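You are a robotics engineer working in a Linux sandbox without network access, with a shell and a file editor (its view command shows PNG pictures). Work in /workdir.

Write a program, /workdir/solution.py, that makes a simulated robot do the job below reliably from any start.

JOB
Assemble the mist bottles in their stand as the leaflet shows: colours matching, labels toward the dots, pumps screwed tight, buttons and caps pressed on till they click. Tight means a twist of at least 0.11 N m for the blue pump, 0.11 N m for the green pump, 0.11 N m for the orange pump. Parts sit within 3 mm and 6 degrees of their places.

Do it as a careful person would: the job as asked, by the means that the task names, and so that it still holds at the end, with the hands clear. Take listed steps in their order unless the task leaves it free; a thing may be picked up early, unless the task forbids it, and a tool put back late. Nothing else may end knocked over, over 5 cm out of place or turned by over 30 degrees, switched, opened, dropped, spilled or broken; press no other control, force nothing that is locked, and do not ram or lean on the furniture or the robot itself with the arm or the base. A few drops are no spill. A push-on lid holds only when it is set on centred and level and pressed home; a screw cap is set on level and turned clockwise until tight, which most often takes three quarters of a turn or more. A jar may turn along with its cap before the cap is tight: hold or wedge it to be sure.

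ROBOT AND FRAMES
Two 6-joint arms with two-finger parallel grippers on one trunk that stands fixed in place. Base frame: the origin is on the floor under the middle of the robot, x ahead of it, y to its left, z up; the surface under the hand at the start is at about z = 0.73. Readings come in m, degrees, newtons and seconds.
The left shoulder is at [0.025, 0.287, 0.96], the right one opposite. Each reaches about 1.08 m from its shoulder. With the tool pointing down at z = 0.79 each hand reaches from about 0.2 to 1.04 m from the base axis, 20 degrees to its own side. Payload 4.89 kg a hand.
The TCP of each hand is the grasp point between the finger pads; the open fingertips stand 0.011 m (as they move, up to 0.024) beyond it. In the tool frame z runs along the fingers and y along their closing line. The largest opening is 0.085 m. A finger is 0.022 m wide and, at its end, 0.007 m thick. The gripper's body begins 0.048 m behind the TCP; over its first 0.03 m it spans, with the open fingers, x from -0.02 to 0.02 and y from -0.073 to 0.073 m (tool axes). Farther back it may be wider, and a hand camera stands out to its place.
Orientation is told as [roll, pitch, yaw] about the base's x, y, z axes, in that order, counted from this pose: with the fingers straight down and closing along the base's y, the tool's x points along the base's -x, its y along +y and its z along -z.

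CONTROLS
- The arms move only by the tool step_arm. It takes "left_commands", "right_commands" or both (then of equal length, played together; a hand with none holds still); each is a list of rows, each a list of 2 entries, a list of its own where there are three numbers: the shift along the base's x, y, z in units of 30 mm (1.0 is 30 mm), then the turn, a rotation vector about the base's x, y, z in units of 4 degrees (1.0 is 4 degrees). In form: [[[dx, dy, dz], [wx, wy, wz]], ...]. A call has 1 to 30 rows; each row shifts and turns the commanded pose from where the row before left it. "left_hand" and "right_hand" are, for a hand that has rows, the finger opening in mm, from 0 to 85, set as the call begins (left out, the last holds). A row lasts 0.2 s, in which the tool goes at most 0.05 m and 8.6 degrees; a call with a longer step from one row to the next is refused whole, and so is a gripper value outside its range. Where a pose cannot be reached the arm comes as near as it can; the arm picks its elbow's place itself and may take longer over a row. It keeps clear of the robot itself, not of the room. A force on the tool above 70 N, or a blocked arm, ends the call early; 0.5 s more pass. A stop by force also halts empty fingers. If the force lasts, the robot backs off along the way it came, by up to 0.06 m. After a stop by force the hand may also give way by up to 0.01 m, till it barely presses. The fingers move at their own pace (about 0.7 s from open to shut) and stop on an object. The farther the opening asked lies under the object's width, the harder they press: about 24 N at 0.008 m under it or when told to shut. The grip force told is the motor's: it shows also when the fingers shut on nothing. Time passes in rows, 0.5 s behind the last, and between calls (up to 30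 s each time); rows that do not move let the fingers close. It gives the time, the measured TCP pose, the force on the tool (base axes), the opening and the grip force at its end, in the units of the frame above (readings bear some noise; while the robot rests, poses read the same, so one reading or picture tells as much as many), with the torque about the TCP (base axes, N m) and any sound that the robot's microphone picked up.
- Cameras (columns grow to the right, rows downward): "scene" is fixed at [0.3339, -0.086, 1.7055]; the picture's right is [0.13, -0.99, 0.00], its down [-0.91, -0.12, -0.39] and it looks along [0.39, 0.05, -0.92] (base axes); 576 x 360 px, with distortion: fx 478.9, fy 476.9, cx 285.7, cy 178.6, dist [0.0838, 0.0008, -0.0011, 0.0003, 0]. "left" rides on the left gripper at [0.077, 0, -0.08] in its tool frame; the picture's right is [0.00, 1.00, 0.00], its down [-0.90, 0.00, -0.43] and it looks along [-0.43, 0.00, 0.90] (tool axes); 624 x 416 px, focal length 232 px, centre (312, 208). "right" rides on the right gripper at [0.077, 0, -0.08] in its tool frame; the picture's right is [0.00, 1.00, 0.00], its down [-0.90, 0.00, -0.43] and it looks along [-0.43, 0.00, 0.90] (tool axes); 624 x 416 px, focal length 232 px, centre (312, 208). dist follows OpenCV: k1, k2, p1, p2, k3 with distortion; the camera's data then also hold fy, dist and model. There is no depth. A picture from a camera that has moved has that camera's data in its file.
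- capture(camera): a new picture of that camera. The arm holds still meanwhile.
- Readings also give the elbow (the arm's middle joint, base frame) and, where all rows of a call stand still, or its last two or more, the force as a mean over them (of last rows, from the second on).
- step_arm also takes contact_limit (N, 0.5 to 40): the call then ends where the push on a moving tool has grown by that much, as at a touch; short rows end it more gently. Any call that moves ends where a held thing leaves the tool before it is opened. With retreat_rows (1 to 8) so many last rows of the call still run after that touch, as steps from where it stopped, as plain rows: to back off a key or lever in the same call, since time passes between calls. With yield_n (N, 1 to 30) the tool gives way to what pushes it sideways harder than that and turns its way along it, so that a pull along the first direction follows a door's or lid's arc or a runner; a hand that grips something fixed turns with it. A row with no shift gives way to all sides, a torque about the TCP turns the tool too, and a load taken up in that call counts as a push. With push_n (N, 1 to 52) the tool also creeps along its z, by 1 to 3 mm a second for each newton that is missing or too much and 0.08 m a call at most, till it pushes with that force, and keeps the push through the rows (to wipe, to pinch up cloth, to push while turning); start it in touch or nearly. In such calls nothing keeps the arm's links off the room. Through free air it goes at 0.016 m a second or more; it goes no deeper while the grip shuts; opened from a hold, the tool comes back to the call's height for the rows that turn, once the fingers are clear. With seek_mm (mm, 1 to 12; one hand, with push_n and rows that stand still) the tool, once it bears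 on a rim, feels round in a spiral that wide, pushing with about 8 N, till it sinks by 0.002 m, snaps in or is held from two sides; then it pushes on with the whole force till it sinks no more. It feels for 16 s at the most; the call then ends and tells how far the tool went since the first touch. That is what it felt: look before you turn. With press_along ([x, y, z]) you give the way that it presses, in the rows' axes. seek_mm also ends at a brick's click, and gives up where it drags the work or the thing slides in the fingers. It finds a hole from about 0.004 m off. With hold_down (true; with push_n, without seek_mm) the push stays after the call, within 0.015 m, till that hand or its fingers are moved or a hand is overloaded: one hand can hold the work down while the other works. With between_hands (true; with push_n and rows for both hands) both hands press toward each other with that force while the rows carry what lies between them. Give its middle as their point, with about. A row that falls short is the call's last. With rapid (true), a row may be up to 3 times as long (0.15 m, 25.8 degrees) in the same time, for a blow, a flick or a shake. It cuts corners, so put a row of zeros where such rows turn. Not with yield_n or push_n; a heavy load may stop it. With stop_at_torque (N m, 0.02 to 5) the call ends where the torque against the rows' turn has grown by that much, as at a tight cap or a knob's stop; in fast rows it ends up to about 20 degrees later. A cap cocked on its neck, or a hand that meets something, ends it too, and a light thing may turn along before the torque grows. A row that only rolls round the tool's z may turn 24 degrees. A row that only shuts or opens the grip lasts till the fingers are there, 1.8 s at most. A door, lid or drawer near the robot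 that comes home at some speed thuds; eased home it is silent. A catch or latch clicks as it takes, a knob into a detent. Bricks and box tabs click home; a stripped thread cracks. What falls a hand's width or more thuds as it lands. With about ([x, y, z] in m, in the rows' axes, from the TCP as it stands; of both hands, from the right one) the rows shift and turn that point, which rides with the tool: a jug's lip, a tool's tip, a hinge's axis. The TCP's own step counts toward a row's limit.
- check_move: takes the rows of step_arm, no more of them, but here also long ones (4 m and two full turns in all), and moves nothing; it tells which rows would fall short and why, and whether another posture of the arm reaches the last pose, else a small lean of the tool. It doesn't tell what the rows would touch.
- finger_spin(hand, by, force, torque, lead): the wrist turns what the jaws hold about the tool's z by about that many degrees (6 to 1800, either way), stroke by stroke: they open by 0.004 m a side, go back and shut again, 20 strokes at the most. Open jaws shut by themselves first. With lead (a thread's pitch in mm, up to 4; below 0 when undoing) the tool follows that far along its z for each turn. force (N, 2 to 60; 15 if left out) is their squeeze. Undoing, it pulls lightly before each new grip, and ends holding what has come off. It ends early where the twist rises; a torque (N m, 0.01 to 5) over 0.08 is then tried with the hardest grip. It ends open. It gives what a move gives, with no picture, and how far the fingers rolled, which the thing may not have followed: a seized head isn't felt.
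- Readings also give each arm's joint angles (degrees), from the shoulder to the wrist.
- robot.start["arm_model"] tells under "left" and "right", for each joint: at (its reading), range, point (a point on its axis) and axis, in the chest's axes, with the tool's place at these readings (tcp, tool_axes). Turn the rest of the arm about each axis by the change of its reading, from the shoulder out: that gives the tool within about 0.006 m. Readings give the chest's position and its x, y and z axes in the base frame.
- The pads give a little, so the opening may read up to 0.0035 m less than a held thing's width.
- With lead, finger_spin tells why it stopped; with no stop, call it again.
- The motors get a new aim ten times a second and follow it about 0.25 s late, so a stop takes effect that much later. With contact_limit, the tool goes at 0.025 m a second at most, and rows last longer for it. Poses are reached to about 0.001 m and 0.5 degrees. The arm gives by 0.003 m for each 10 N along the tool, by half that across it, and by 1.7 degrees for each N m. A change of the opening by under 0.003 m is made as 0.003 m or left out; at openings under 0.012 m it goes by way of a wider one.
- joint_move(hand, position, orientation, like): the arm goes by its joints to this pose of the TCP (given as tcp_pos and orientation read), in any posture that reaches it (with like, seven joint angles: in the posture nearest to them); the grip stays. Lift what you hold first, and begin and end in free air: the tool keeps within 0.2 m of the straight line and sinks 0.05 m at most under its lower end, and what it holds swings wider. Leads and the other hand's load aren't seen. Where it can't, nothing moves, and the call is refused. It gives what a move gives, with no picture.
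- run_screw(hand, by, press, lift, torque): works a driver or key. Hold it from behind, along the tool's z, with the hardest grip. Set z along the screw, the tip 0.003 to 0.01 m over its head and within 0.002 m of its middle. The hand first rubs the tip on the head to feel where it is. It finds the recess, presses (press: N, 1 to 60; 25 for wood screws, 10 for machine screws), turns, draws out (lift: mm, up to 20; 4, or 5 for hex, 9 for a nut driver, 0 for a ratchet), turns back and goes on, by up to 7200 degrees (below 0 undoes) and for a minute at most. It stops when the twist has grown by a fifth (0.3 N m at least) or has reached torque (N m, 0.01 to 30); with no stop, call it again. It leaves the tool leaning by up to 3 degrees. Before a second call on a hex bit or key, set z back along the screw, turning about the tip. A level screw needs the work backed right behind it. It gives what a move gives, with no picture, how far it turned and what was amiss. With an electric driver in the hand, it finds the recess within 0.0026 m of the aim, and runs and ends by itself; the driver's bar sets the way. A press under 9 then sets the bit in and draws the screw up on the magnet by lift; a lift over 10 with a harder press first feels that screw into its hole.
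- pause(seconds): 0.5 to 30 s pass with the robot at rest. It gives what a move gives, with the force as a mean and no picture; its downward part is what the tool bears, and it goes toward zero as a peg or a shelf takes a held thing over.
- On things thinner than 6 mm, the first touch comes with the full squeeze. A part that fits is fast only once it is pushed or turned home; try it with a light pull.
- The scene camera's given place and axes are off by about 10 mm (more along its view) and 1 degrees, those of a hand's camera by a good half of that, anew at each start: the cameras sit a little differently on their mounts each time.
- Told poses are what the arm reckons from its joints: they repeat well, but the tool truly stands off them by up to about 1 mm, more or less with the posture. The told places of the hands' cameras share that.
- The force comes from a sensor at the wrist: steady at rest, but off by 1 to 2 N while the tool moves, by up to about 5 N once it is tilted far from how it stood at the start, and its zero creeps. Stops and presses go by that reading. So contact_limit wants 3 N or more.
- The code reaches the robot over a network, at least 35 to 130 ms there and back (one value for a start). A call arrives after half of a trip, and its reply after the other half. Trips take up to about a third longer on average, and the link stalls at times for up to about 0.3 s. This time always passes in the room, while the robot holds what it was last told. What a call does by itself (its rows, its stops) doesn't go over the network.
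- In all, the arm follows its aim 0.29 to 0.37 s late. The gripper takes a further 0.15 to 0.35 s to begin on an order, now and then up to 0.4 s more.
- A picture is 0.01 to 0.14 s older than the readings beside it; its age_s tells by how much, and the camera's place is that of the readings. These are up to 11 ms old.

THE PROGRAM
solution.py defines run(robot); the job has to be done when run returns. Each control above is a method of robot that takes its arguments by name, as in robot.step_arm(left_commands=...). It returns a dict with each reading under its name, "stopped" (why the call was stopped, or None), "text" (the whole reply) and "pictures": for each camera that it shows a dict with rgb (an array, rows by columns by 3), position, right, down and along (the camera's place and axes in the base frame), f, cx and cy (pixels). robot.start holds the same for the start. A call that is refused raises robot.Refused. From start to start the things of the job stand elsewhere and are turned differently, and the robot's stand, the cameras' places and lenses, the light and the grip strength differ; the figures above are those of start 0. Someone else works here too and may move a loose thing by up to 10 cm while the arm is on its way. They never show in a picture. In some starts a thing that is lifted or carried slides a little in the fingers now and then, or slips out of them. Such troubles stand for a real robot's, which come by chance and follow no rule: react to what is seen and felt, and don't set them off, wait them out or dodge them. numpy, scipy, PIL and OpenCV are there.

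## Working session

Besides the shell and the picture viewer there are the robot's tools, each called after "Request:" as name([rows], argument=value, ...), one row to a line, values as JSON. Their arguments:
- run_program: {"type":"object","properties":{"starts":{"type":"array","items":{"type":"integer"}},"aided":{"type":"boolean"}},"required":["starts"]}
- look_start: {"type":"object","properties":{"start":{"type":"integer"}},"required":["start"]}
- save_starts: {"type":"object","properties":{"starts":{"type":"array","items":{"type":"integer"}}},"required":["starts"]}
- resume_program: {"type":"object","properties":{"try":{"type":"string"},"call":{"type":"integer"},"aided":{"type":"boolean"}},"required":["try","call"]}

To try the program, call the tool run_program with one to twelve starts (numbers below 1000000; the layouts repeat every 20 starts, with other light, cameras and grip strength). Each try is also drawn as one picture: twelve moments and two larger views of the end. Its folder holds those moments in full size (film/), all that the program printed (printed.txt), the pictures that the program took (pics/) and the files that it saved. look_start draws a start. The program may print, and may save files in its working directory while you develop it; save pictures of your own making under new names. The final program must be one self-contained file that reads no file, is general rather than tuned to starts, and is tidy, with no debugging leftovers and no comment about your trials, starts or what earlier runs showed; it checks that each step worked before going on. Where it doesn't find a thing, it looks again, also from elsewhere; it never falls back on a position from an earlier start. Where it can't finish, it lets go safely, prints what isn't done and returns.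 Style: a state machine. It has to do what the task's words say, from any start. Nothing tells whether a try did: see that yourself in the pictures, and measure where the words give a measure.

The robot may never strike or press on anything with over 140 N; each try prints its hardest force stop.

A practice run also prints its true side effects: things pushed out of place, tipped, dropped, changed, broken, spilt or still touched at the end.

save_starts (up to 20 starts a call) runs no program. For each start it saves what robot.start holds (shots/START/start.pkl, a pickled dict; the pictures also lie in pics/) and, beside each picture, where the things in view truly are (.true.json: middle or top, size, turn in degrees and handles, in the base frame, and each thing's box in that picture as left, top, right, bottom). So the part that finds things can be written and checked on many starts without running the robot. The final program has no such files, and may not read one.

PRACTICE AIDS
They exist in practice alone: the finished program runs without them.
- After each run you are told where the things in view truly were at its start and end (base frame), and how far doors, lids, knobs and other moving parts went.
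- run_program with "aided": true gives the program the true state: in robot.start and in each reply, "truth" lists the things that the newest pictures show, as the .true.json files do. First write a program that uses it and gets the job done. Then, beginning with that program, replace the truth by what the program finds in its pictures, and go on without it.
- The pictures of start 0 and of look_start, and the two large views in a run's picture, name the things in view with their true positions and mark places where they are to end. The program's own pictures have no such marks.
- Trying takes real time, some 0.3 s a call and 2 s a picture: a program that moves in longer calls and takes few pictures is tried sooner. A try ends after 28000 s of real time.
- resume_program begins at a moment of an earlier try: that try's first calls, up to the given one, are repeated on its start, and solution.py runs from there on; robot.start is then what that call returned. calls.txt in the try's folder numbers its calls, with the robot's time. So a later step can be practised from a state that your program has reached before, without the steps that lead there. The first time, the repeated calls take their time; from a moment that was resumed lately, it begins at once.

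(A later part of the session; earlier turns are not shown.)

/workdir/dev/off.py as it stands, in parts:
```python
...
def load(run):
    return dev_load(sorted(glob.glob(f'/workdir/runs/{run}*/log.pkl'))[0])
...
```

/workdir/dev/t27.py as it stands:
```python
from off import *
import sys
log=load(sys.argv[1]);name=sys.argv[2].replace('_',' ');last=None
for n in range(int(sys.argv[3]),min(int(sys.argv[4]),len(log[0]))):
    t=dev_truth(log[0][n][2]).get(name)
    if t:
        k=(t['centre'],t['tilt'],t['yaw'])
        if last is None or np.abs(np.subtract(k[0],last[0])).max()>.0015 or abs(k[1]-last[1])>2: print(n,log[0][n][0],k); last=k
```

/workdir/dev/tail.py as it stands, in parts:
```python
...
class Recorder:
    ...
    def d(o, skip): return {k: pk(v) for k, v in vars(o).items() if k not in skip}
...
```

Request:
run_program(starts=[1,3,5,6,7,8,10,11,12,16,18,19], aided=true)

```text
start 1: the program ran to its end; ended at 996 s after 416 calls; force stops 0; side effects: none; picture: runs/016_start1/film.png
truly, at the start (base frame, m): blue mist bottle middle [0.711, 0.275, 0.795], turned 116.0 degrees; green mist bottle middle [0.716, -0.094, 0.795], turned -163.0 degrees; orange mist bottle middle [0.468, 0.026, 0.795], turned -73.0 degrees; blue pump middle [0.7, -0.28, 0.807], turned -90.0 degrees; blue spray button middle [0.672, -0.315, 0.749], turned -32.0 degrees; blue dust cap middle [0.554, -0.142, 0.753], turned -97.0 degrees; green pump middle [0.7, -0.17, 0.807], turned -90.0 degrees; green spray button middle [0.528, -0.196, 0.749], turned 111.0 degrees; green dust cap middle [0.657, -0.264, 0.753], turned 143.0 degrees; orange pump middle [0.7, -0.225, 0.807], turned -90.0 degrees; orange spray button middle [0.505, 0.114, 0.749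], turned -39.0 degrees; orange dust cap middle [0.404, -0.075, 0.741], turned 1.0 degrees; bottle stand middle [0.569, 0.0, 0.76], turned -90.0 degrees; mist bottle board middle [0.615, 0.0, 0.78], turned -90.0 degrees; mist bottle leaflet middle [0.883, 0.0, 0.863], turned -90.0 degrees
truly, at the end (base frame, m): blue mist bottle middle [0.575, 0.06, 0.803], turned -95.0 degrees; green mist bottle middle [0.571, -0.002, 0.803], turned -94.0 degrees; orange mist bottle middle [0.567, -0.065, 0.803], turned -94.0 degrees; blue pump middle [0.575, 0.06, 0.82], turned -76.0 degrees; blue spray button middle [0.575, 0.06, 0.877], turned -61.0 degrees; blue dust cap middle [0.575, 0.06, 0.875], turned 134.0 degrees; green pump middle [0.571, -0.002, 0.82], turned -129.0 degrees; green spray button middle [0.571, -0.002, 0.877], turned 112.0 degrees; green dust cap middle [0.571, -0.002, 0.875], turned 144.0 degrees; orange pump middle [0.567, -0.065, 0.82], turned -123.0 degrees; orange spray button middle [0.567, -0.065, 0.877], turned -56.0 degrees; orange dust cap middle [0.567, -0.065, 0.875], turned -152.0 degrees
All three bottles are assembled.
t=996 real=1209 cpu=97 calls=416

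start 3: the program ran to its end; ended at 1143 s after 514 calls; force stops 22, the hardest at 103 N; side effects: mist blue cap is still touched; picture: runs/016_start3/film.png
truly, at the start (base frame, m): blue mist bottle middle [0.664, 0.358, 0.795], turned -133.0 degrees; green mist bottle middle [0.737, 0.123, 0.795], turned 38.0 degrees; orange mist bottle middle [0.738, 0.314, 0.795], turned 137.0 degrees; blue pump middle [0.75, -0.23, 0.807], turned -90.0 degrees; blue spray button middle [0.816, -0.231, 0.749], turned 46.0 degrees; blue dust cap middle [0.599, -0.255, 0.753], turned 161.0 degrees; green pump middle [0.75, -0.12, 0.807], turned -90.0 degrees; green spray button middle [0.492, -0.085, 0.737], turned -43.0 degrees; green dust cap middle [0.487, -0.138, 0.744], turned -168.0 degrees; orange pump middle [0.75, -0.175, 0.807], turned -90.0 degrees; orange spray button middle [0.536, 0.212, 0.749], turned -70.0 degrees; orange dust cap middle [0.513, -0.175, 0.753], turned 120.0 degrees; bottle stand middle [0.619, 0.05, 0.76], turned -90.0 degrees; mist bottle board middle [0.665, 0.05, 0.78], turned -90.0 degrees
truly, at the end (base frame, m): blue mist bottle middle [0.412, -0.408, 0.747], turned 101.0 degrees; green mist bottle middle [0.567, -0.344, 0.798], turned -99.0 degrees; orange mist bottle middle [0.557, -0.405, 0.794], turned -99.0 degrees; blue pump middle [0.428, -0.404, 0.747], turned 101.0 degrees; blue spray button middle [0.485, -0.393, 0.747], turned -79.0 degrees; blue dust cap middle [0.4, -0.449, 1.018], turned 167.0 degrees; green pump middle [0.567, -0.345, 0.815], turned -127.0 degrees; green spray button middle [0.567, -0.35, 0.873], turned -34.0 degrees; green dust cap middle [0.567, -0.349, 0.87], turned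 107.0 degrees; orange pump middle [0.557, -0.406, 0.811], turned -138.0 degrees; orange spray button middle [0.557, -0.411, 0.868], turned -4.0 degrees; orange dust cap middle [0.557, -0.411, 0.866], turned 128.0 degrees; bottle stand middle [0.561, -0.34, 0.756], turned -99.0 degrees
truly, parts that move: light switch rocker turns from -7 (shut) to 7 (open) degrees: 7 at the start, 7 to 7 on the way, 7 at the end
0] SET_DOWN: the right arm was stopped: stopped in row 3 (right hand): the force on the tool passed its limit at 82 N (the readings are from after the stop); the commanded pose is now the measured one
[483] SET_DOWN: the right arm was stopped: stopped in row 3 (right hand): the force on the tool passed its limit at 80 N (the readings are from after the stop); the commanded pose is now the measured one
[486] SET_DOWN: the right arm was stopped: stopped in row 3 (right hand): the force on the tool passed its limit at 78 N (the readings are from after the stop); the commanded pose is now the measured one
[489] SET_DOWN: the right arm was stopped: stopped in row 3 (right hand): the force on the tool passed its limit at 102 N (the readings are from after the stop); the commanded pose is now the measured one
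[492] SET_DOWN: the right arm was stopped: stopped in row 3 (right hand): the force on the tool passed its limit at 93 N (the readings are from after the stop); the commanded pose is now the measured one
[495] SET_DOWN: the right arm was stopped: stopped in row 3 (right hand): the force on the tool passed its limit at 93 N (the readings are from after the stop); the commanded pose is now the measured one
[498] SET_DOWN: the right arm was stopped: stopped in row 3 (right hand): the force on the tool passed its limit at 77 N (the readings are from after the stop); the commanded pose is now the measured one
[501] SET_DOWN: the right arm was stopped: stopped in row 3 (right hand): the force on the tool passed its limit at 79 N (the readings are from after the stop); the commanded pose is now the measured one
[504] SET_DOWN: the right arm was stopped: stopped in row 3 (right hand): the force on the tool passed its limit at 91 N (the readings are from after the stop); the commanded pose is now the measured one
[507] SET_DOWN: the right arm was stopped: stopped in row 3 (right hand): the force on the tool passed its limit at 77 N (the readings are from after the stop); the commanded pose is now the measured one
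[510] SET_DOWN: the right arm was stopped: stopped in row 3 (right hand): the force on the tool passed its limit at 92 N (the readings are from after the stop); the commanded pose is now the measured one
[513] SET_DOWN: the right arm was stopped: stopped in row 3 (right hand): the force on the tool passed its limit at 92 N (the readings are from after the stop); the commanded pose is now the measured one
Not done: blue cap
t=1143 real=1369 cpu=114 calls=514

start 5: the program ran to its end; ended at 956 s after 390 calls; force stops 0; side effects: none; picture: runs/016_start5/film.png
truly, at the start (base frame, m): blue mist bottle middle [0.534, 0.267, 0.795], turned 116.0 degrees; green mist bottle middle [0.796, 0.026, 0.795], turned 127.0 degrees; orange mist bottle middle [0.574, 0.447, 0.747], turned 91.0 degrees; blue pump middle [0.75, -0.23, 0.807], turned -90.0 degrees; blue spray button middle [0.539, 0.133, 0.749], turned 28.0 degrees; blue dust cap middle [0.576, -0.232, 0.753], turned 154.0 degrees; green pump middle [0.75, -0.12, 0.807], turned -90.0 degrees; green spray button middle [0.52, -0.199, 0.749], turned -34.0 degrees; green dust cap middle [0.509, -0.272, 0.753], turned 152.0 degrees; orange pump middle [0.75, -0.175, 0.807], turned -90.0 degrees; orange spray button middle [0.547, 0.034, 0.749], turned -81.0 degrees; orange dust cap middle [0.629, -0.235, 0.753], turned 164.0 degrees; bottle stand middle [0.619, 0.05, 0.76], turned -90.0 degrees; mist bottle board middle [0.665, 0.05, 0.78], turned -90.0 degrees
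truly, at the end (base frame, m): blue mist bottle middle [0.625, 0.111, 0.803], turned -92.0 degrees; green mist bottle middle [0.624, 0.049, 0.803], turned -91.0 degrees; orange mist bottle middle [0.623, -0.013, 0.803], turned -92.0 degrees; blue pump middle [0.625, 0.111, 0.82], turned -88.0 degrees; blue spray button middle [0.625, 0.111, 0.877], turned 19.0 degrees; blue dust cap middle [0.625, 0.111, 0.875], turned -158.0 degrees; green pump middle [0.624, 0.049, 0.82], turned -123.0 degrees; green spray button middle [0.624, 0.049, 0.877], turned -32.0 degrees; orange pump middle [0.623, -0.013, 0.82], turned -125.0 degrees; orange spray button middle [0.623, -0.013, 0.877], turned -71.0 degrees; orange dust cap middle [0.623, -0.013, 0.875], turned -164.0 degrees
The green cap is not where it was seen.
All three bottles are assembled.
t=956 real=1138 cpu=87 calls=390

start 6: the program ran to its end; ended at 1019 s after 441 calls; force stops 0; side effects: none; picture: runs/016_start6/film.png
truly, at the start (base frame, m): blue mist bottle middle [0.732, 0.247, 0.795], turned 178.0 degrees; green mist bottle middle [0.794, 0.15, 0.795], turned 84.0 degrees; orange mist bottle middle [0.524, -0.021, 0.795], turned -136.0 degrees; blue pump middle [0.75, -0.33, 0.807], turned -90.0 degrees; blue spray button middle [0.513, -0.342, 0.749], turned 77.0 degrees; blue dust cap middle [0.51, -0.13, 0.753], turned -113.0 degrees; green pump middle [0.75, -0.22, 0.807], turned -90.0 degrees; green spray button middle [0.583, -0.186, 0.749], turned 57.0 degrees; green dust cap middle [0.79, -0.408, 0.744], turned -84.0 degrees; orange pump middle [0.75, -0.275, 0.807], turned -90.0 degrees; orange spray button middle [0.593, -0.247, 0.749], turned -130.0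 degrees; orange dust cap middle [0.671, -0.308, 0.753], turned 128.0 degrees; bottle stand middle [0.619, -0.05, 0.76], turned -90.0 degrees; mist bottle board middle [0.665, -0.05, 0.78], turned -90.0 degrees
truly, at the end (base frame, m): blue mist bottle middle [0.624, 0.012, 0.803], turned -90.0 degrees; green mist bottle middle [0.624, -0.05, 0.803], turned -89.0 degrees; orange mist bottle middle [0.625, -0.111, 0.803], turned -90.0 degrees; blue pump middle [0.624, 0.012, 0.82], turned -72.0 degrees; blue dust cap middle [0.624, 0.012, 0.875], turned 125.0 degrees; green pump middle [0.624, -0.05, 0.82], turned -118.0 degrees; green spray button middle [0.624, -0.05, 0.877], turned 158.0 degrees; green dust cap middle [0.624, -0.05, 0.875], turned -152.0 degrees; orange pump middle [0.625, -0.111, 0.82], turned -128.0 degrees; orange spray button middle [0.625, -0.111, 0.877], turned -114.0 degrees; orange dust cap middle [0.625, -0.111, 0.875], turned -172.0 degrees
The green bottle has slid in the fingers.
The green pump has slid in the fingers.
The blue pump has slid in the fingers.
[264] PICK: the right arm was stopped: stopped in row 2 (right hand): the held thing left the tool; the commanded pose is now the measured one
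The blue cap has slipped out of the fingers.
The orange cap has slid in the fingers.
The blue cap has slid in the fingers.
All three bottles are assembled.
t=1019 real=1246 cpu=99 calls=441

start 7: the program ran to its end; ended at 1058 s after 413 calls; force stops 0; side effects: none; picture: runs/016_start7/film.png
truly, at the start (base frame, m): blue mist bottle middle [0.527, 0.31, 0.795], turned -4.0 degrees; green mist bottle middle [0.659, 0.261, 0.795], turned 46.0 degrees; orange mist bottle middle [0.565, 0.373, 0.795], turned 152.0 degrees; blue pump middle [0.75, -0.23, 0.807], turned -90.0 degrees; blue spray button middle [0.707, -0.177, 0.749], turned 124.0 degrees; blue dust cap middle [0.796, -0.221, 0.753], turned 114.0 degrees; green pump middle [0.75, -0.12, 0.807], turned -90.0 degrees; green spray button middle [0.534, 0.077, 0.749], turned 153.0 degrees; green dust cap middle [0.793, -0.18, 0.753], turned -79.0 degrees; orange pump middle [0.75, -0.175, 0.807], turned -90.0 degrees; orange spray button middle [0.512, -0.1, 0.749], turned 12.0 degrees; orange dust cap middle [0.533, -0.221, 0.753], turned -48.0 degrees; bottle stand middle [0.619, 0.05, 0.76], turned -90.0 degrees; mist bottle board middle [0.665, 0.05, 0.78], turned -90.0 degrees
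truly, at the end (base frame, m): blue mist bottle middle [0.625, 0.112, 0.803], turned -89.0 degrees; green mist bottle middle [0.625, 0.05, 0.803], turned -89.0 degrees; orange mist bottle middle [0.625, -0.012, 0.803], turned -90.0 degrees; blue pump middle [0.625, 0.112, 0.82], turned -75.0 degrees; blue spray button middle [0.625, 0.112, 0.877], turned 141.0 degrees; blue dust cap middle [0.625, 0.112, 0.875], turned -154.0 degrees; green pump middle [0.625, 0.05, 0.82], turned -122.0 degrees; green spray button middle [0.625, 0.05, 0.877], turned 163.0 degrees; orange pump middle [0.625, -0.012, 0.82], turned -115.0 degrees; orange spray button middle [0.625, -0.012, 0.877], turned 8.0 degrees; orange dust cap middle [0.625, -0.012, 0.875], turned -39.0 degrees
There is no room to take the green cap.
There is no room to take the blue cap.
There is no room to take the green cap.
There is no room to take the blue cap.
All three bottles are assembled.
t=1058 real=1190 cpu=88 calls=413

start 8: the program ran to its end; ended at 997 s after 414 calls; force stops 0; side effects: none; picture: runs/016_start8/film.png
truly, at the start (base frame, m): blue mist bottle middle [0.58, 0.117, 0.795], turned -96.0 degrees; green mist bottle middle [0.733, 0.145, 0.795], turned 56.0 degrees; orange mist bottle middle [0.707, 0.243, 0.795], turned 142.0 degrees; blue pump middle [0.8, -0.33, 0.807], turned -90.0 degrees; blue spray button middle [0.603, 0.055, 0.749], turned 80.0 degrees; blue dust cap middle [0.636, -0.238, 0.753], turned -102.0 degrees; green pump middle [0.8, -0.22, 0.807], turned -90.0 degrees; green spray button middle [0.589, -0.281, 0.749], turned 50.0 degrees; green dust cap middle [0.851, -0.322, 0.753], turned -84.0 degrees; orange pump middle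 [0.8, -0.275, 0.807], turned -90.0 degrees; orange spray button middle [0.56, -0.183, 0.749], turned 119.0 degrees; orange dust cap middle [0.572, -0.053, 0.753], turned 58.0 degrees; bottle stand middle [0.669, -0.05, 0.76], turned -90.0 degrees; mist bottle board middle [0.715, -0.05, 0.78], turned -90.0 degrees
truly, at the end (base frame, m): blue mist bottle middle [0.674, 0.01, 0.803], turned -94.0 degrees; green mist bottle middle [0.671, -0.051, 0.803], turned -93.0 degrees; orange mist bottle middle [0.667, -0.113, 0.803], turned -93.0 degrees; blue pump middle [0.674, 0.01, 0.82], turned -82.0 degrees; blue spray button middle [0.674, 0.01, 0.877], turned 89.0 degrees; blue dust cap middle [0.674, 0.01, 0.875], turned 164.0 degrees; green pump middle [0.671, -0.051, 0.82], turned -124.0 degrees; green dust cap middle [0.671, -0.051, 0.875], turned -152.0 degrees; orange pump middle [0.667, -0.113, 0.82], turned -123.0 degrees; orange spray button middle [0.667, -0.113, 0.877], turned 123.0 degrees; orange dust cap middle [0.667, -0.113, 0.875], turned -1.0 degrees
truly, parts that move: light switch rocker turns from -7 (shut) to 7 (open) degrees: 7 at the start, 7 to 7 on the way, 7 at the end
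The green bottle has slid in the fingers.
The green button has slid in the fingers.
The orange cap has slid in the fingers.
[349] PICK: the right arm was stopped: stopped in row 1 (right hand): the held thing left the tool; the commanded pose is now the measured one
The green cap has slipped out of the fingers.
All three bottles are assembled.
t=997 real=1202 cpu=102 calls=414

start 10: the program ran to its end; ended at 1035 s after 373 calls; force stops 0; side effects: none; picture: runs/016_start10/film.png
truly, at the start (base frame, m): blue mist bottle middle [0.526, 0.094, 0.795], turned 46.0 degrees; green mist bottle middle [0.796, 0.126, 0.795], turned 176.0 degrees; orange mist bottle middle [0.767, 0.242, 0.795], turned -19.0 degrees; blue pump middle [0.75, -0.28, 0.807], turned -90.0 degrees; blue spray button middle [0.546, -0.058, 0.749], turned 41.0 degrees; blue dust cap middle [0.54, -0.179, 0.753], turned -79.0 degrees; green pump middle [0.75, -0.17, 0.807], turned -90.0 degrees; green spray button middle [0.55, 0.007, 0.749], turned 39.0 degrees; green dust cap middle [0.603, -0.251, 0.753], turned -120.0 degrees; orange pump middle [0.75, -0.225, 0.807], turned -90.0 degrees; orange spray button middle [0.69, -0.26, 0.749], turned 138.0 degrees; orange dust cap middle [0.486, -0.229, 0.741], turned 177.0 degrees; bottle stand middle [0.619, 0.0, 0.76], turned -90.0 degrees; mist bottle board middle [0.665, 0.0, 0.78], turned -90.0 degrees; mist bottle leaflet middle [0.933, 0.0, 0.863], turned -90.0 degrees
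truly, at the end (base frame, m): blue mist bottle middle [0.625, 0.062, 0.803], turned -92.0 degrees; green mist bottle middle [0.624, 0.0, 0.803], turned -91.0 degrees; orange mist bottle middle [0.622, -0.063, 0.803], turned -90.0 degrees; blue pump middle [0.625, 0.062, 0.82], turned -69.0 degrees; blue spray button middle [0.625, 0.062, 0.877], turned 54.0 degrees; blue dust cap middle [0.625, 0.062, 0.875], turned -119.0 degrees; green pump middle [0.624, 0.0, 0.82], turned -119.0 degrees; green spray button middle [0.624, 0.0, 0.877], turned 52.0 degrees; green dust cap middle [0.624, 0.0, 0.875], turned -147.0 degrees; orange pump middle [0.622, -0.063, 0.82], turned -115.0 degrees; orange spray button middle [0.759, -0.271, 0.749], turned 141.0 degrees; orange dust cap middle [0.486, -0.229, 0.741], turned 177.0 degrees
The green pump has slid in the fingers.
The blue button has slid in the fingers.
[217] PICK: the orange button is not in the hand
The orange button is not where it was seen.
There is no room to take the orange button.
There is no room to take the orange button.
There is no room to take the orange button.
There is no room to take the orange button.
There is no room to take the orange button.
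There is no room to take the orange button.
There is no room to take the orange button.
There is no room to take the orange button.
There is no room to take the orange button.
There is no room to take the orange button.
There is no room to take the orange button.
There is no room to take the orange button.
There is no room to take the orange button.
Not done: orange button, orange cap
t=1035 real=1170 cpu=102 calls=373

start 11: the program ran to its end; ended at 545 s after 206 calls; force stops 0; side effects: none; picture: runs/016_start11/film.png
truly, at the start (base frame, m): blue mist bottle middle [0.694, 0.303, 0.795], turned -103.0 degrees; green mist bottle middle [0.746, 0.015, 0.795], turned -86.0 degrees; orange mist bottle middle [0.465, 0.069, 0.795], turned -155.0 degrees; blue pump middle [0.7, -0.28, 0.807], turned -90.0 degrees; blue spray button middle [0.631, -0.249, 0.749], turned -106.0 degrees; blue dust cap middle [0.521, -0.224, 0.753], turned 13.0 degrees; green pump middle [0.7, -0.17, 0.807], turned -90.0 degrees; green spray button middle [0.554, -0.302, 0.749], turned 178.0 degrees; green dust cap middle [0.795, -0.298, 0.741], turned -4.0 degrees; orange pump middle [0.7, -0.225, 0.807], turned -90.0 degrees; orange spray button middle [0.745, -0.249, 0.749], turned -173.0 degrees; orange dust cap middle [0.486, -0.044, 0.753], turned 30.0 degrees; bottle stand middle [0.569, 0.0, 0.76], turned -90.0 degrees; mist bottle board middle [0.615, 0.0, 0.78], turned -90.0 degrees; mist bottle leaflet middle [0.883, 0.0, 0.863], turned -90.0 degrees
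truly, at the end (base frame, m): blue mist bottle middle [0.575, 0.061, 0.803], turned -90.0 degrees; green mist bottle middle [0.746, 0.015, 0.795], turned -86.0 degrees; orange mist bottle middle [0.574, -0.063, 0.803], turned -89.0 degrees; blue pump middle [0.575, 0.061, 0.82], turned -73.0 degrees; blue spray button middle [0.575, 0.061, 0.877], turned -98.0 degrees; blue dust cap middle [0.52, -0.222, 0.753], turned 102.0 degrees; green pump middle [0.7, -0.17, 0.807], turned -90.0 degrees; green spray button middle [0.554, -0.302, 0.749], turned 178.0 degrees; green dust cap middle [0.795, -0.298, 0.741], turned -4.0 degrees; orange pump middle [0.574, -0.063, 0.82], turned -128.0 degrees; orange spray button middle [0.574, -0.063, 0.877], turned -162.0 degrees; orange dust cap middle [0.495, 0.18, 0.756], turned 133.0 degrees; bottle stand middle [0.568, -0.001, 0.76], turned -90.0 degrees; mist bottle board middle [0.615, 0.0, 0.78], turned -90.0 degrees
[51] LOOK: there is no viewpoint
[70] LOOK: there is no viewpoint
[71] LOOK: there is no viewpoint
[72] LOOK: there is no viewpoint
[73] LOOK: there is no viewpoint
[74] LOOK: there is no viewpoint
[75] LOOK: there is no viewpoint
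[76] LOOK: there is no viewpoint
[77] LOOK: there is no viewpoint
[78] LOOK: there is no viewpoint
[79] LOOK: there is no viewpoint
[80] LOOK: there is no viewpoint
[81] LOOK: there is no viewpoint
[82] LOOK: there is no viewpoint
[83] LOOK: there is no viewpoint
[84] LOOK: there is no viewpoint
[202] LOOK: the right arm finds no free way
[203] LOOK: there is no viewpoint
[204] LOOK: there is no viewpoint
[205] LOOK: the right arm finds no free way
Not done: green bottle, green pump, green button, blue cap, green cap, orange cap
[206] FINISH: the right arm finds no free way
t=545 real=731 cpu=61 calls=206

start 12: the program ran to its end; ended at 884 s after 364 calls; force stops 0; side effects: none; picture: runs/016_start12/film.png
truly, at the start (base frame, m): blue mist bottle middle [0.495, 0.197, 0.795], turned -84.0 degrees; green mist bottle middle [0.717, -0.061, 0.795], turned -120.0 degrees; orange mist bottle middle [0.475, -0.025, 0.795], turned 114.0 degrees; blue pump middle [0.7, -0.33, 0.807], turned -90.0 degrees; blue spray button middle [0.746, -0.292, 0.749], turned 41.0 degrees; blue dust cap middle [0.538, -0.299, 0.753], turned 114.0 degrees; green pump middle [0.7, -0.22, 0.807], turned -90.0 degrees; green spray button middle [0.482, -0.148, 0.749], turned 59.0 degrees; green dust cap middle [0.482, -0.286, 0.753], turned 65.0 degrees; orange pump middle [0.7, -0.275, 0.807], turned -90.0 degrees; orange spray button middle [0.507, 0.036, 0.749], turned 125.0 degrees; orange dust cap middle [0.505, -0.363, 0.753], turned 50.0 degrees; bottle stand middle [0.569, -0.05, 0.76], turned -90.0 degrees; mist bottle board middle [0.615, -0.05, 0.78], turned -90.0 degrees
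truly, at the end (base frame, m): blue mist bottle middle [0.575, 0.012, 0.803], turned -89.0 degrees; green mist bottle middle [0.575, -0.05, 0.803], turned -89.0 degrees; orange mist bottle middle [0.575, -0.112, 0.803], turned -90.0 degrees; blue pump middle [0.575, 0.012, 0.82], turned -72.0 degrees; blue spray button middle [0.575, 0.012, 0.877], turned 54.0 degrees; blue dust cap middle [0.575, 0.012, 0.875], turned -74.0 degrees; green pump middle [0.575, -0.05, 0.82], turned 115.0 degrees; green spray button middle [0.575, -0.05, 0.877], turned 55.0 degrees; green dust cap middle [0.575, -0.05, 0.875], turned 80.0 degrees; orange pump middle [0.575, -0.112, 0.82], turned -118.0 degrees; orange spray button middle [0.575, -0.112, 0.877], turned 125.0 degrees; orange dust cap middle [0.575, -0.112, 0.875], turned 17.0 degrees
All three bottles are assembled.
t=884 real=1129 cpu=87 calls=364

start 16: the program ran to its end; ended at 1040 s after 434 calls; force stops 0; side effects: none; picture: runs/016_start16/film.png
truly, at the start (base frame, m): blue mist bottle middle [0.605, 0.215, 0.795], turned -126.0 degrees; green mist bottle middle [0.706, -0.038, 0.795], turned 72.0 degrees; orange mist bottle middle [0.767, 0.263, 0.795], turned 158.0 degrees; blue pump middle [0.75, -0.33, 0.807], turned -90.0 degrees; blue spray button middle [0.813, -0.408, 0.739], turned 72.0 degrees; blue dust cap middle [0.547, -0.252, 0.753], turned -176.0 degrees; green pump middle [0.75, -0.22, 0.807], turned -90.0 degrees; green spray button middle [0.506, -0.135, 0.749], turned -58.0 degrees; green dust cap middle [0.527, -0.19, 0.753], turned 177.0 degrees; orange pump middle [0.75, -0.275, 0.807], turned -90.0 degrees; orange spray button middle [0.508, -0.221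, 0.749], turned -175.0 degrees; orange dust cap middle [0.791, -0.315, 0.753], turned -44.0 degrees; bottle stand middle [0.619, -0.05, 0.76], turned -90.0 degrees; mist bottle board middle [0.665, -0.05, 0.78], turned -90.0 degrees
truly, at the end (base frame, m): blue mist bottle middle [0.625, 0.011, 0.803], turned -92.0 degrees; green mist bottle middle [0.624, -0.051, 0.803], turned -92.0 degrees; orange mist bottle middle [0.622, -0.113, 0.803], turned -92.0 degrees; blue pump middle [0.625, 0.011, 0.82], turned -73.0 degrees; blue dust cap middle [0.625, 0.011, 0.875], turned 142.0 degrees; green pump middle [0.624, -0.051, 0.82], turned -122.0 degrees; green spray button middle [0.624, -0.051, 0.877], turned -63.0 degrees; green dust cap middle [0.624, -0.051, 0.875], turned 175.0 degrees; orange pump middle [0.622, -0.113, 0.82], turned -119.0 degrees; orange spray button middle [0.622, -0.113, 0.877], turned 115.0 degrees; orange dust cap middle [0.622, -0.113, 0.875], turned -62.0 degrees
truly, parts that move: light switch rocker turns from -7 (shut) to 7 (open) degrees: 7 at the start, 7 to 7 on the way, 7 at the end
The blue button has moved.
The blue button has slid in the fingers.
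All three bottles are assembled.
t=1040 real=1174 cpu=96 calls=434

start 18: the program ran to its end; ended at 1202 s after 527 calls; force stops 0; side effects: none; picture: runs/016_start18/film.png
truly, at the start (base frame, m): blue mist bottle middle [0.574, 0.278, 0.795], turned 9.0 degrees; green mist bottle middle [0.683, 0.014, 0.795], turned -2.0 degrees; orange mist bottle middle [0.478, 0.261, 0.795], turned 9.0 degrees; blue pump middle [0.7, -0.28, 0.807], turned -90.0 degrees; blue spray button middle [0.477, -0.074, 0.749], turned -122.0 degrees; blue dust cap middle [0.756, -0.225, 0.753], turned 140.0 degrees; green pump middle [0.7, -0.17, 0.807], turned -90.0 degrees; green spray button middle [0.544, -0.2, 0.749], turned -125.0 degrees; green dust cap middle [0.66, -0.313, 0.753], turned 149.0 degrees; orange pump middle [0.7, -0.225, 0.807], turned -90.0 degrees; orange spray button middle [0.49, -0.35, 0.737], turned -177.0 degrees; orange dust cap middle [0.555, -0.317, 0.753], turned 174.0 degrees; bottle stand middle [0.569, 0.0, 0.76], turned -90.0 degrees; mist bottle board middle [0.615, 0.0, 0.78], turned -90.0 degrees; mist bottle leaflet middle [0.883, 0.0, 0.863], turned -90.0 degrees
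truly, at the end (base frame, m): blue mist bottle middle [0.574, 0.06, 0.803], turned -94.0 degrees; green mist bottle middle [0.571, -0.002, 0.803], turned -93.0 degrees; orange mist bottle middle [0.568, -0.064, 0.803], turned -93.0 degrees; blue pump middle [0.574, 0.06, 0.82], turned -79.0 degrees; blue spray button middle [0.574, 0.06, 0.877], turned -132.0 degrees; blue dust cap middle [0.574, 0.06, 0.875], turned -178.0 degrees; green pump middle [0.571, -0.002, 0.82], turned -124.0 degrees; green spray button middle [0.571, -0.002, 0.877], turned -121.0 degrees; green dust cap middle [0.571, -0.002, 0.875], turned -130.0 degrees; orange pump middle [0.568, -0.064, 0.82], turned -119.0 degrees; orange dust cap middle [0.568, -0.064, 0.875], turned 174.0 degrees
The orange bottle has slid in the fingers.
The orange button is not where it was seen.
All three bottles are assembled.
t=1202 real=1377 cpu=113 calls=527

start 19: the program ran to its end; ended at 1068 s after 437 calls; force stops 0; side effects: none; picture: runs/016_start19/film.png
truly, at the start (base frame, m): blue mist bottle middle [0.618, 0.508, 0.747], turned 59.0 degrees; green mist bottle middle [0.777, 0.122, 0.795], turned 151.0 degrees; orange mist bottle middle [0.569, 0.237, 0.795], turned 167.0 degrees; blue pump middle [0.75, -0.18, 0.807], turned -90.0 degrees; blue spray button middle [0.509, -0.094, 0.749], turned -122.0 degrees; blue dust cap middle [0.512, 0.123, 0.753], turned 158.0 degrees; green pump middle [0.75, -0.07, 0.807], turned -90.0 degrees; green spray button middle [0.518, 0.016, 0.749], turned -123.0 degrees; green dust cap middle [0.602, -0.025, 0.753], turned -48.0 degrees; orange pump middle [0.75, -0.125, 0.807], turned -90.0 degrees; orange spray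 button middle [0.629, -0.248, 0.737], turned -2.0 degrees; orange dust cap middle [0.811, -0.173, 0.753], turned -180.0 degrees; bottle stand middle [0.619, 0.1, 0.76], turned -90.0 degrees; mist bottle board middle [0.665, 0.1, 0.78], turned -90.0 degrees
truly, at the end (base frame, m): blue mist bottle middle [0.624, 0.161, 0.803], turned -92.0 degrees; green mist bottle middle [0.623, 0.099, 0.803], turned -92.0 degrees; orange mist bottle middle [0.621, 0.037, 0.803], turned -91.0 degrees; blue pump middle [0.624, 0.161, 0.82], turned -90.0 degrees; blue dust cap middle [0.624, 0.161, 0.875], turned -1.0 degrees; green pump middle [0.623, 0.099, 0.82], turned -123.0 degrees; green spray button middle [0.623, 0.099, 0.877], turned -134.0 degrees; green dust cap middle [0.623, 0.099, 0.875], turned 31.0 degrees; orange pump middle [0.621, 0.037, 0.82], turned -120.0 degrees; orange spray button middle [0.621, 0.037, 0.877], turned -138.0 degrees; orange dust cap middle [0.621, 0.037, 0.875], turned -155.0 degrees
All three bottles are assembled.
t=1068 real=1244 cpu=107 calls=437
```

```bash
cd /workdir/runs/016_start3; grep -n "SETBACK" notes.txt | head -3 | cut -c1-200; n=$(grep -n "SETBACK" notes.txt | head -1 | cut -d: -f1); sed -n "$((n-42)),$((n+8))p" notes.txt | cut -c1-170
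```

```text
134:    [208] SETBACK the left arm was stopped: stopped in row 7 (left hand): the held thing left the tool; the commanded pose is now the measured one
185:    [284] SETBACK the left arm was stopped: stopped in row 2 (left hand): the held thing left the tool; the commanded pose is now the measured one
297:    [446] SETBACK the blue cap does not go in
[151] t=480 real=707 cpu=62 PLAN blue pump right
[151] t=480 real=708 cpu=63 PICK blue pump right
    [153] before [0.31 0.07 0.  ] 0.0 0.81
[158] t=491 real=717 cpu=63 FIT blue pump right
    [160] load 0.52 0.52 [-0.76  0.    0.7 ]
    [160] stand [ 0.06 -0.16  0.05] 0.86
    [161] TRUE aim error [1. 1.] z err 0.92 tilt 0 yaw -83.0 -92.0 stand err [-0.68 -0.54  0.08]
    [163] lowered 0.0 [ 0.4 -0.4  3.2] False
[163] t=505 real=730 cpu=63 SCREW blue pump right
    [167] braced 5.3
    [169] call finger_spin None the twist at the wrist rose to the torque asked for
    [169] screwed 722.0 True
[172] t=582 real=840 cpu=66 CHOOSE blue pump right
[172] t=582 real=840 cpu=66 INSPECT blue pump right
    [175] stand [-0.14 -0.49 -0.12] 0.8
    [175] inspect blue pump [ 1.06  0.06 -0.63] 0.78
    [175] inspect green pump [ 0.7  -0.07 -0.56] 0.75
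    [175] inspect orange pump [-0.39 -0.43  0.02] 0.69
[175] t=588 real=844 cpu=67 CHOOSE blue pump right
[175] t=588 real=844 cpu=67 LOOK green button right
    [177] look [491.16 -85.23 737.16] 0.0 0.82 1.0
[177] t=591 real=847 cpu=67 LOOK green button right
    [179] look [491.75 -85.44 736.64] 0.0 0.74 2.0
[179] t=596 real=851 cpu=68 PLAN green button right
[179] t=596 real=851 cpu=69 PICK green button right
    [181] before [-0.39  0.27  0.  ] 0.0 0.74
[186] t=610 real=861 cpu=69 FIT green button right
    [188] load 0.48 0.56 [3.34 0.   0.54]
    [188] stand [0.03 0.29 0.14] 0.87
    [189] TRUE aim error [0. 0.] z err 0.9 tilt 0 yaw -29.0 -92.0 stand err [-0.8  -0.74  0.1 ]
    [191] lowered 3.06 [0.5 0.  2.5] False
    [192] call step_arm snap None
[194] t=623 real=876 cpu=69 CHOOSE green button right
[194] t=623 real=876 cpu=69 LOOK orange button right
    [197] look [535.45 211.32 748.83] 0.0 0.79 1.0
[197] t=630 real=880 cpu=70 LOOK orange button left
    [199] look [535.26 211.55 748.98] 0.0 0.85 2.0
[199] t=636 real=886 cpu=71 PLAN orange button left
[199] t=636 real=886 cpu=71 PICK orange button left
    [202] before [ 0.27 -0.02  0.  ] 0.0 0.75
[207] t=650 real=895 cpu=71 FIT orange button left
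    [208] call step_arm thud stopped in row 7 (left hand): the held thing left the tool; the commanded pose is now the measured one
    [208] SETBACK the left arm was stopped: stopped in row 7 (left hand): the held thing left the tool; the commanded pose is now the measured one
[208] t=652 real=897 cpu=72 RECOVER orange button left
[209] t=653 real=897 cpu=72 CHOOSE orange button left
[209] t=653 real=897 cpu=72 SURVEY orange button left
[211] t=655 real=899 cpu=72 CHOOSE orange button left
[211] t=655 real=899 cpu=72 LOOK blue button left
    [214] look [ 815.3  -231.28  748.55] 0.0 0.88 1.0
[214] t=662 real=905 cpu=73 LOOK blue button right
    [216] look [ 815.29 -231.28  748.56] 0.0 0.89 2.0
```

View /workdir/runs/016_start3/film.png

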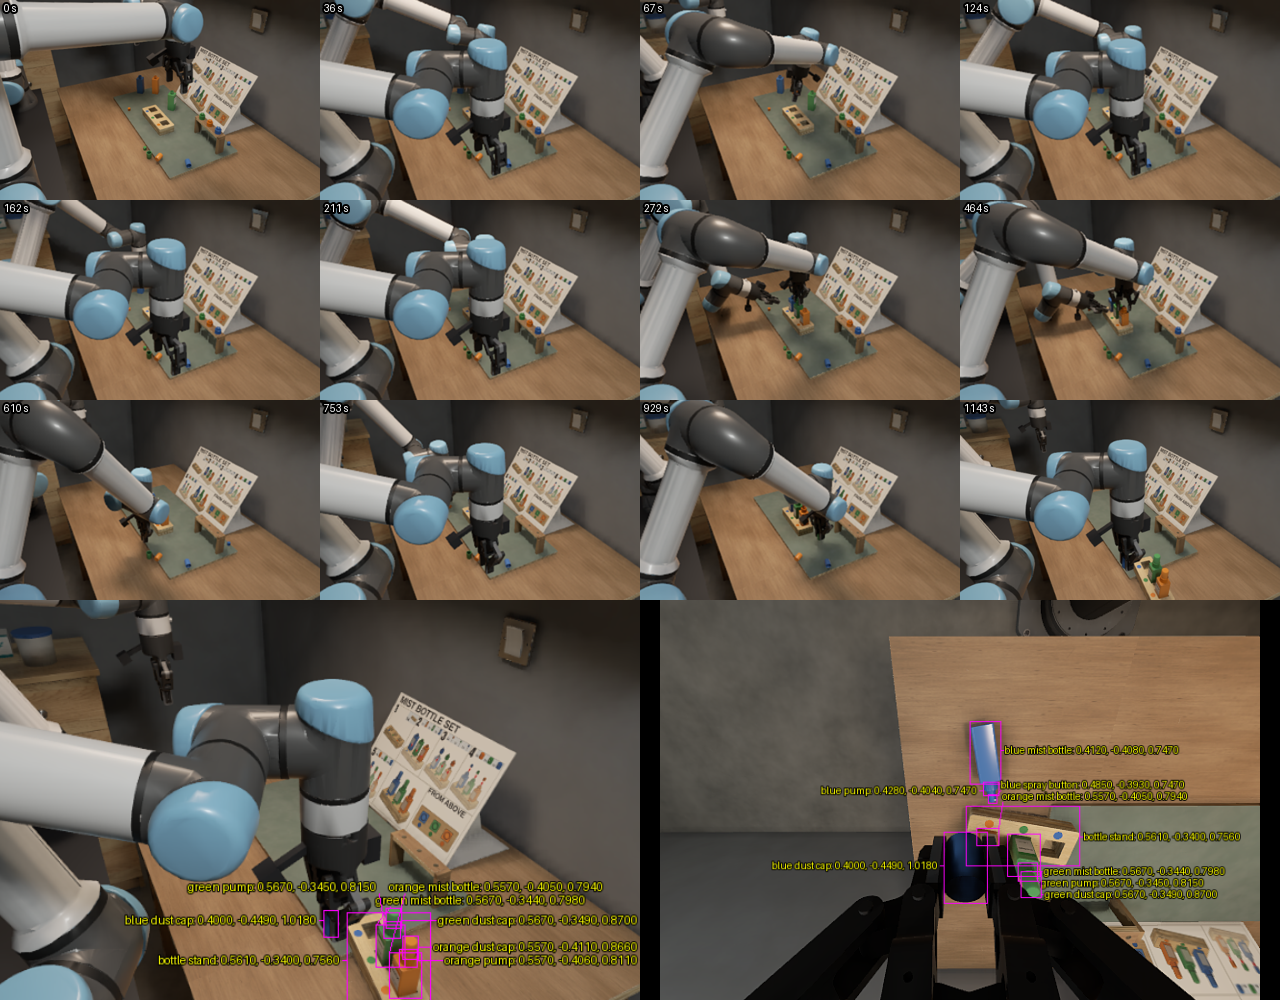

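```bash
cd /workdir/runs/016_start3; sed -n "280,312p" notes.txt | cut -c1-190; cd ../../dev; python t27.py 016_start3 blue_bottle 430 470;  python t27.py 016_start3 blue_cap 430 455; python - <<'E'
from off import *
log=load('016_start3')
for n in range(438,452):
    c=log[0][n];d=c[2]
    if c[0]!='capture': print(n,{k:v for k,v in c[1].items() if 'commands' not in k},np.round(1000*np.array(d['right_tcp_pos']),1),d['right_orientation'],d['right_contact_force'],d['right_opening'],d.get('heard'),(d['stopped'] or '')[:90])
E
```

```text
    [423] load 0.75 0.75 [-0.31  0.   -0.06]
    [426] set down 0.0
[428] t=1046 real=1235 cpu=105 LOOK blue cap right
    [430] look [ 603.75 -231.19  756.17] 0.0 0.84 1.0
[430] t=1048 real=1237 cpu=106 LOOK blue cap right
    [432] look [ 604.05 -231.15  755.85] 0.0 0.88 2.0
[432] t=1054 real=1240 cpu=106 PLAN blue cap right
[432] t=1054 real=1241 cpu=106 PICK blue cap right
    [434] before [-0.18 -0.21  0.  ] 0.0 0.77
[439] t=1065 real=1247 cpu=107 FIT blue cap right
    [441] load 0.28 0.35 [0.42 0.   6.22]
    [441] stand [0.28 0.3  0.03] 0.85
    [442] TRUE aim error [-1. -1.] z err -15.06 tilt 0 yaw 179.0 -92.0 stand err [-0.5  -0.54  0.06]
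    [444] lowered 18.54 [ 0.1 -0.1  1.2] False
    [445] call step_arm snap stopped in row 5 (right hand): it sank and bears again, or is held from two sides; the commanded pose is now the measured one
    [445] sought stopped in row 5 (right hand): it sank and bears again, or is held from two sides; the commanded pose is now the measured one
    [446] lowered 17.64 [ 0.6 -0.9  1.4] True
    [446] SETBACK the blue cap does not go in
[446] t=1084 real=1268 cpu=107 RECOVER blue cap right
[448] t=1086 real=1271 cpu=107 SET_DOWN blue cap right
    [449] load 0.26 0.33 [0.6  0.   6.27]
    [450] call step_arm None stopped in row 15 (right hand): the force on the tool passed its limit at 70 N (the readings are from after the stop); the commanded pose is now the measured one
    [450] SETBACK the right arm was stopped: stopped in row 15 (right hand): the force on the tool passed its limit at 70 N (the readings are from after the stop); the commanded pose is now 
[450] t=1090 real=1278 cpu=107 RECOVER blue cap right
[451] t=1091 real=1279 cpu=107 SET_DOWN blue cap right
    [452] load 0.44 0.49 [-0.54 -0.   -3.42]
    [453] call step_arm None stopped in row 3 (right hand): the force on the tool passed its limit at 78 N (the readings are from after the stop); the commanded pose is now the measured one
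    [453] SETBACK the right arm was stopped: stopped in row 3 (right hand): the force on the tool passed its limit at 78 N (the readings are from after the stop); the commanded pose is now t
[453] t=1092 real=1281 cpu=108 RECOVER blue cap right
[454] t=1093 real=1283 cpu=108 SET_DOWN blue cap right
    [455] load 0.43 0.44 [-0.59  0.   -3.45]
    [456] call step_arm pop stopped in row 3 (right hand): the force on the tool passed its limit at 103 N (the readings are from after the stop); the commanded pose is now the measured one
    [456] SETBACK the right arm was stopped: stopped in row 3 (right hand): the force on the tool passed its limit at 103 N (the readings are from after the stop); the commanded pose is now 
430 capture ([0.624, 0.111, 0.803], 0, -94.0)
448 step_arm ([0.624, 0.111, 0.823], 0, -92.0)
450 step_arm ([0.608, -0.228, 0.831], 1, -105.0)
453 step_arm ([0.61, -0.228, 0.831], 1, -105.0)
456 step_arm ([0.612, -0.228, 0.831], 2, -105.0)
462 step_arm ([0.614, -0.229, 0.831], 3, -105.0)
466 step_arm ([0.616, -0.229, 0.832], 3, -105.0)
430 capture ([0.605, -0.231, 0.756], 0, 168.0)
439 step_arm ([0.605, -0.231, 0.802], 0, 168.0)
440 step_arm ([0.623, 0.11, 0.896], 0, 180.0)
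443 step_arm ([0.624, 0.11, 0.876], 0, 179.0)
445 step_arm ([0.623, 0.113, 0.875], 1, 179.0)
448 step_arm ([0.624, 0.111, 0.895], 0, 179.0)
450 step_arm ([0.609, -0.229, 0.903], 1, 166.0)
453 step_arm ([0.611, -0.229, 0.903], 1, 166.0)
439 {} [ 604.3 -231.2  817.9] [0.3, -0.2, 8.7] [0.1, 0.3, -0.6] 0.0218 None 
440 {} [623.1 110.4 928. ] [-0.1, 0.1, 13.4] [0.5, 0.1, -0.3] 0.0218 None 
442 {} [623.1 110.3 928. ] [-0.1, 0.1, 12.9] [0.4, 0.0, 0.0] 0.0218 None 
443 {'contact_limit': 5.0} [623.5 110.4 908.5] [-0.1, 0.1, 12.9] [-0.2, 0.1, 1.7] 0.0218 None stopped in row 13 (right hand): the force on the tool changed by as much as was asked; the
444 {'contact_limit': 5.0} [623.6 110.5 908.5] [-0.1, 0.1, 12.9] [0.1, -0.1, 1.2] 0.0218 None stopped in row 4 (right hand): the force on the tool changed by as much as was asked; the 
445 {'push_n': 8.0, 'press_along': [0, 0, -1], 'seek_mm': 4} [622.2 113.  907.7] [-0.4, -0.3, 12.9] [0.6, -1.1, 0.4] 0.0218 snap stopped in row 5 (right hand): it sank and bears again, or is held from two sides; the com
446 {'contact_limit': 5.0} [622.4 112.6 907.6] [-0.3, -0.3, 12.9] [0.6, -0.9, 1.4] 0.0218 None stopped in row 4 (right hand): the force on the tool changed by as much as was asked; the 
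447 {} [622.  113.5 907.7] [-0.5, -0.3, 13.0] [0.9, -2.1, 0.3] 0.0218 None 
448 {} [623.2 111.5 927.7] [0.0, -0.2, 12.9] [-0.2, 0.4, -1.0] 0.0218 None 
450 {} [ 609.2 -228.5  912. ] [0.5, -0.9, -0.1] [-1.1, 1.0, 4.8] 0.0211 None stopped in row 15 (right hand): the force on the tool passed its limit at 70 N (the readin
451 {} [ 609.1 -229.   912.1] [0.6, -1.0, -0.1] [-1.0, 1.2, 3.0] 0.0211 None 
```

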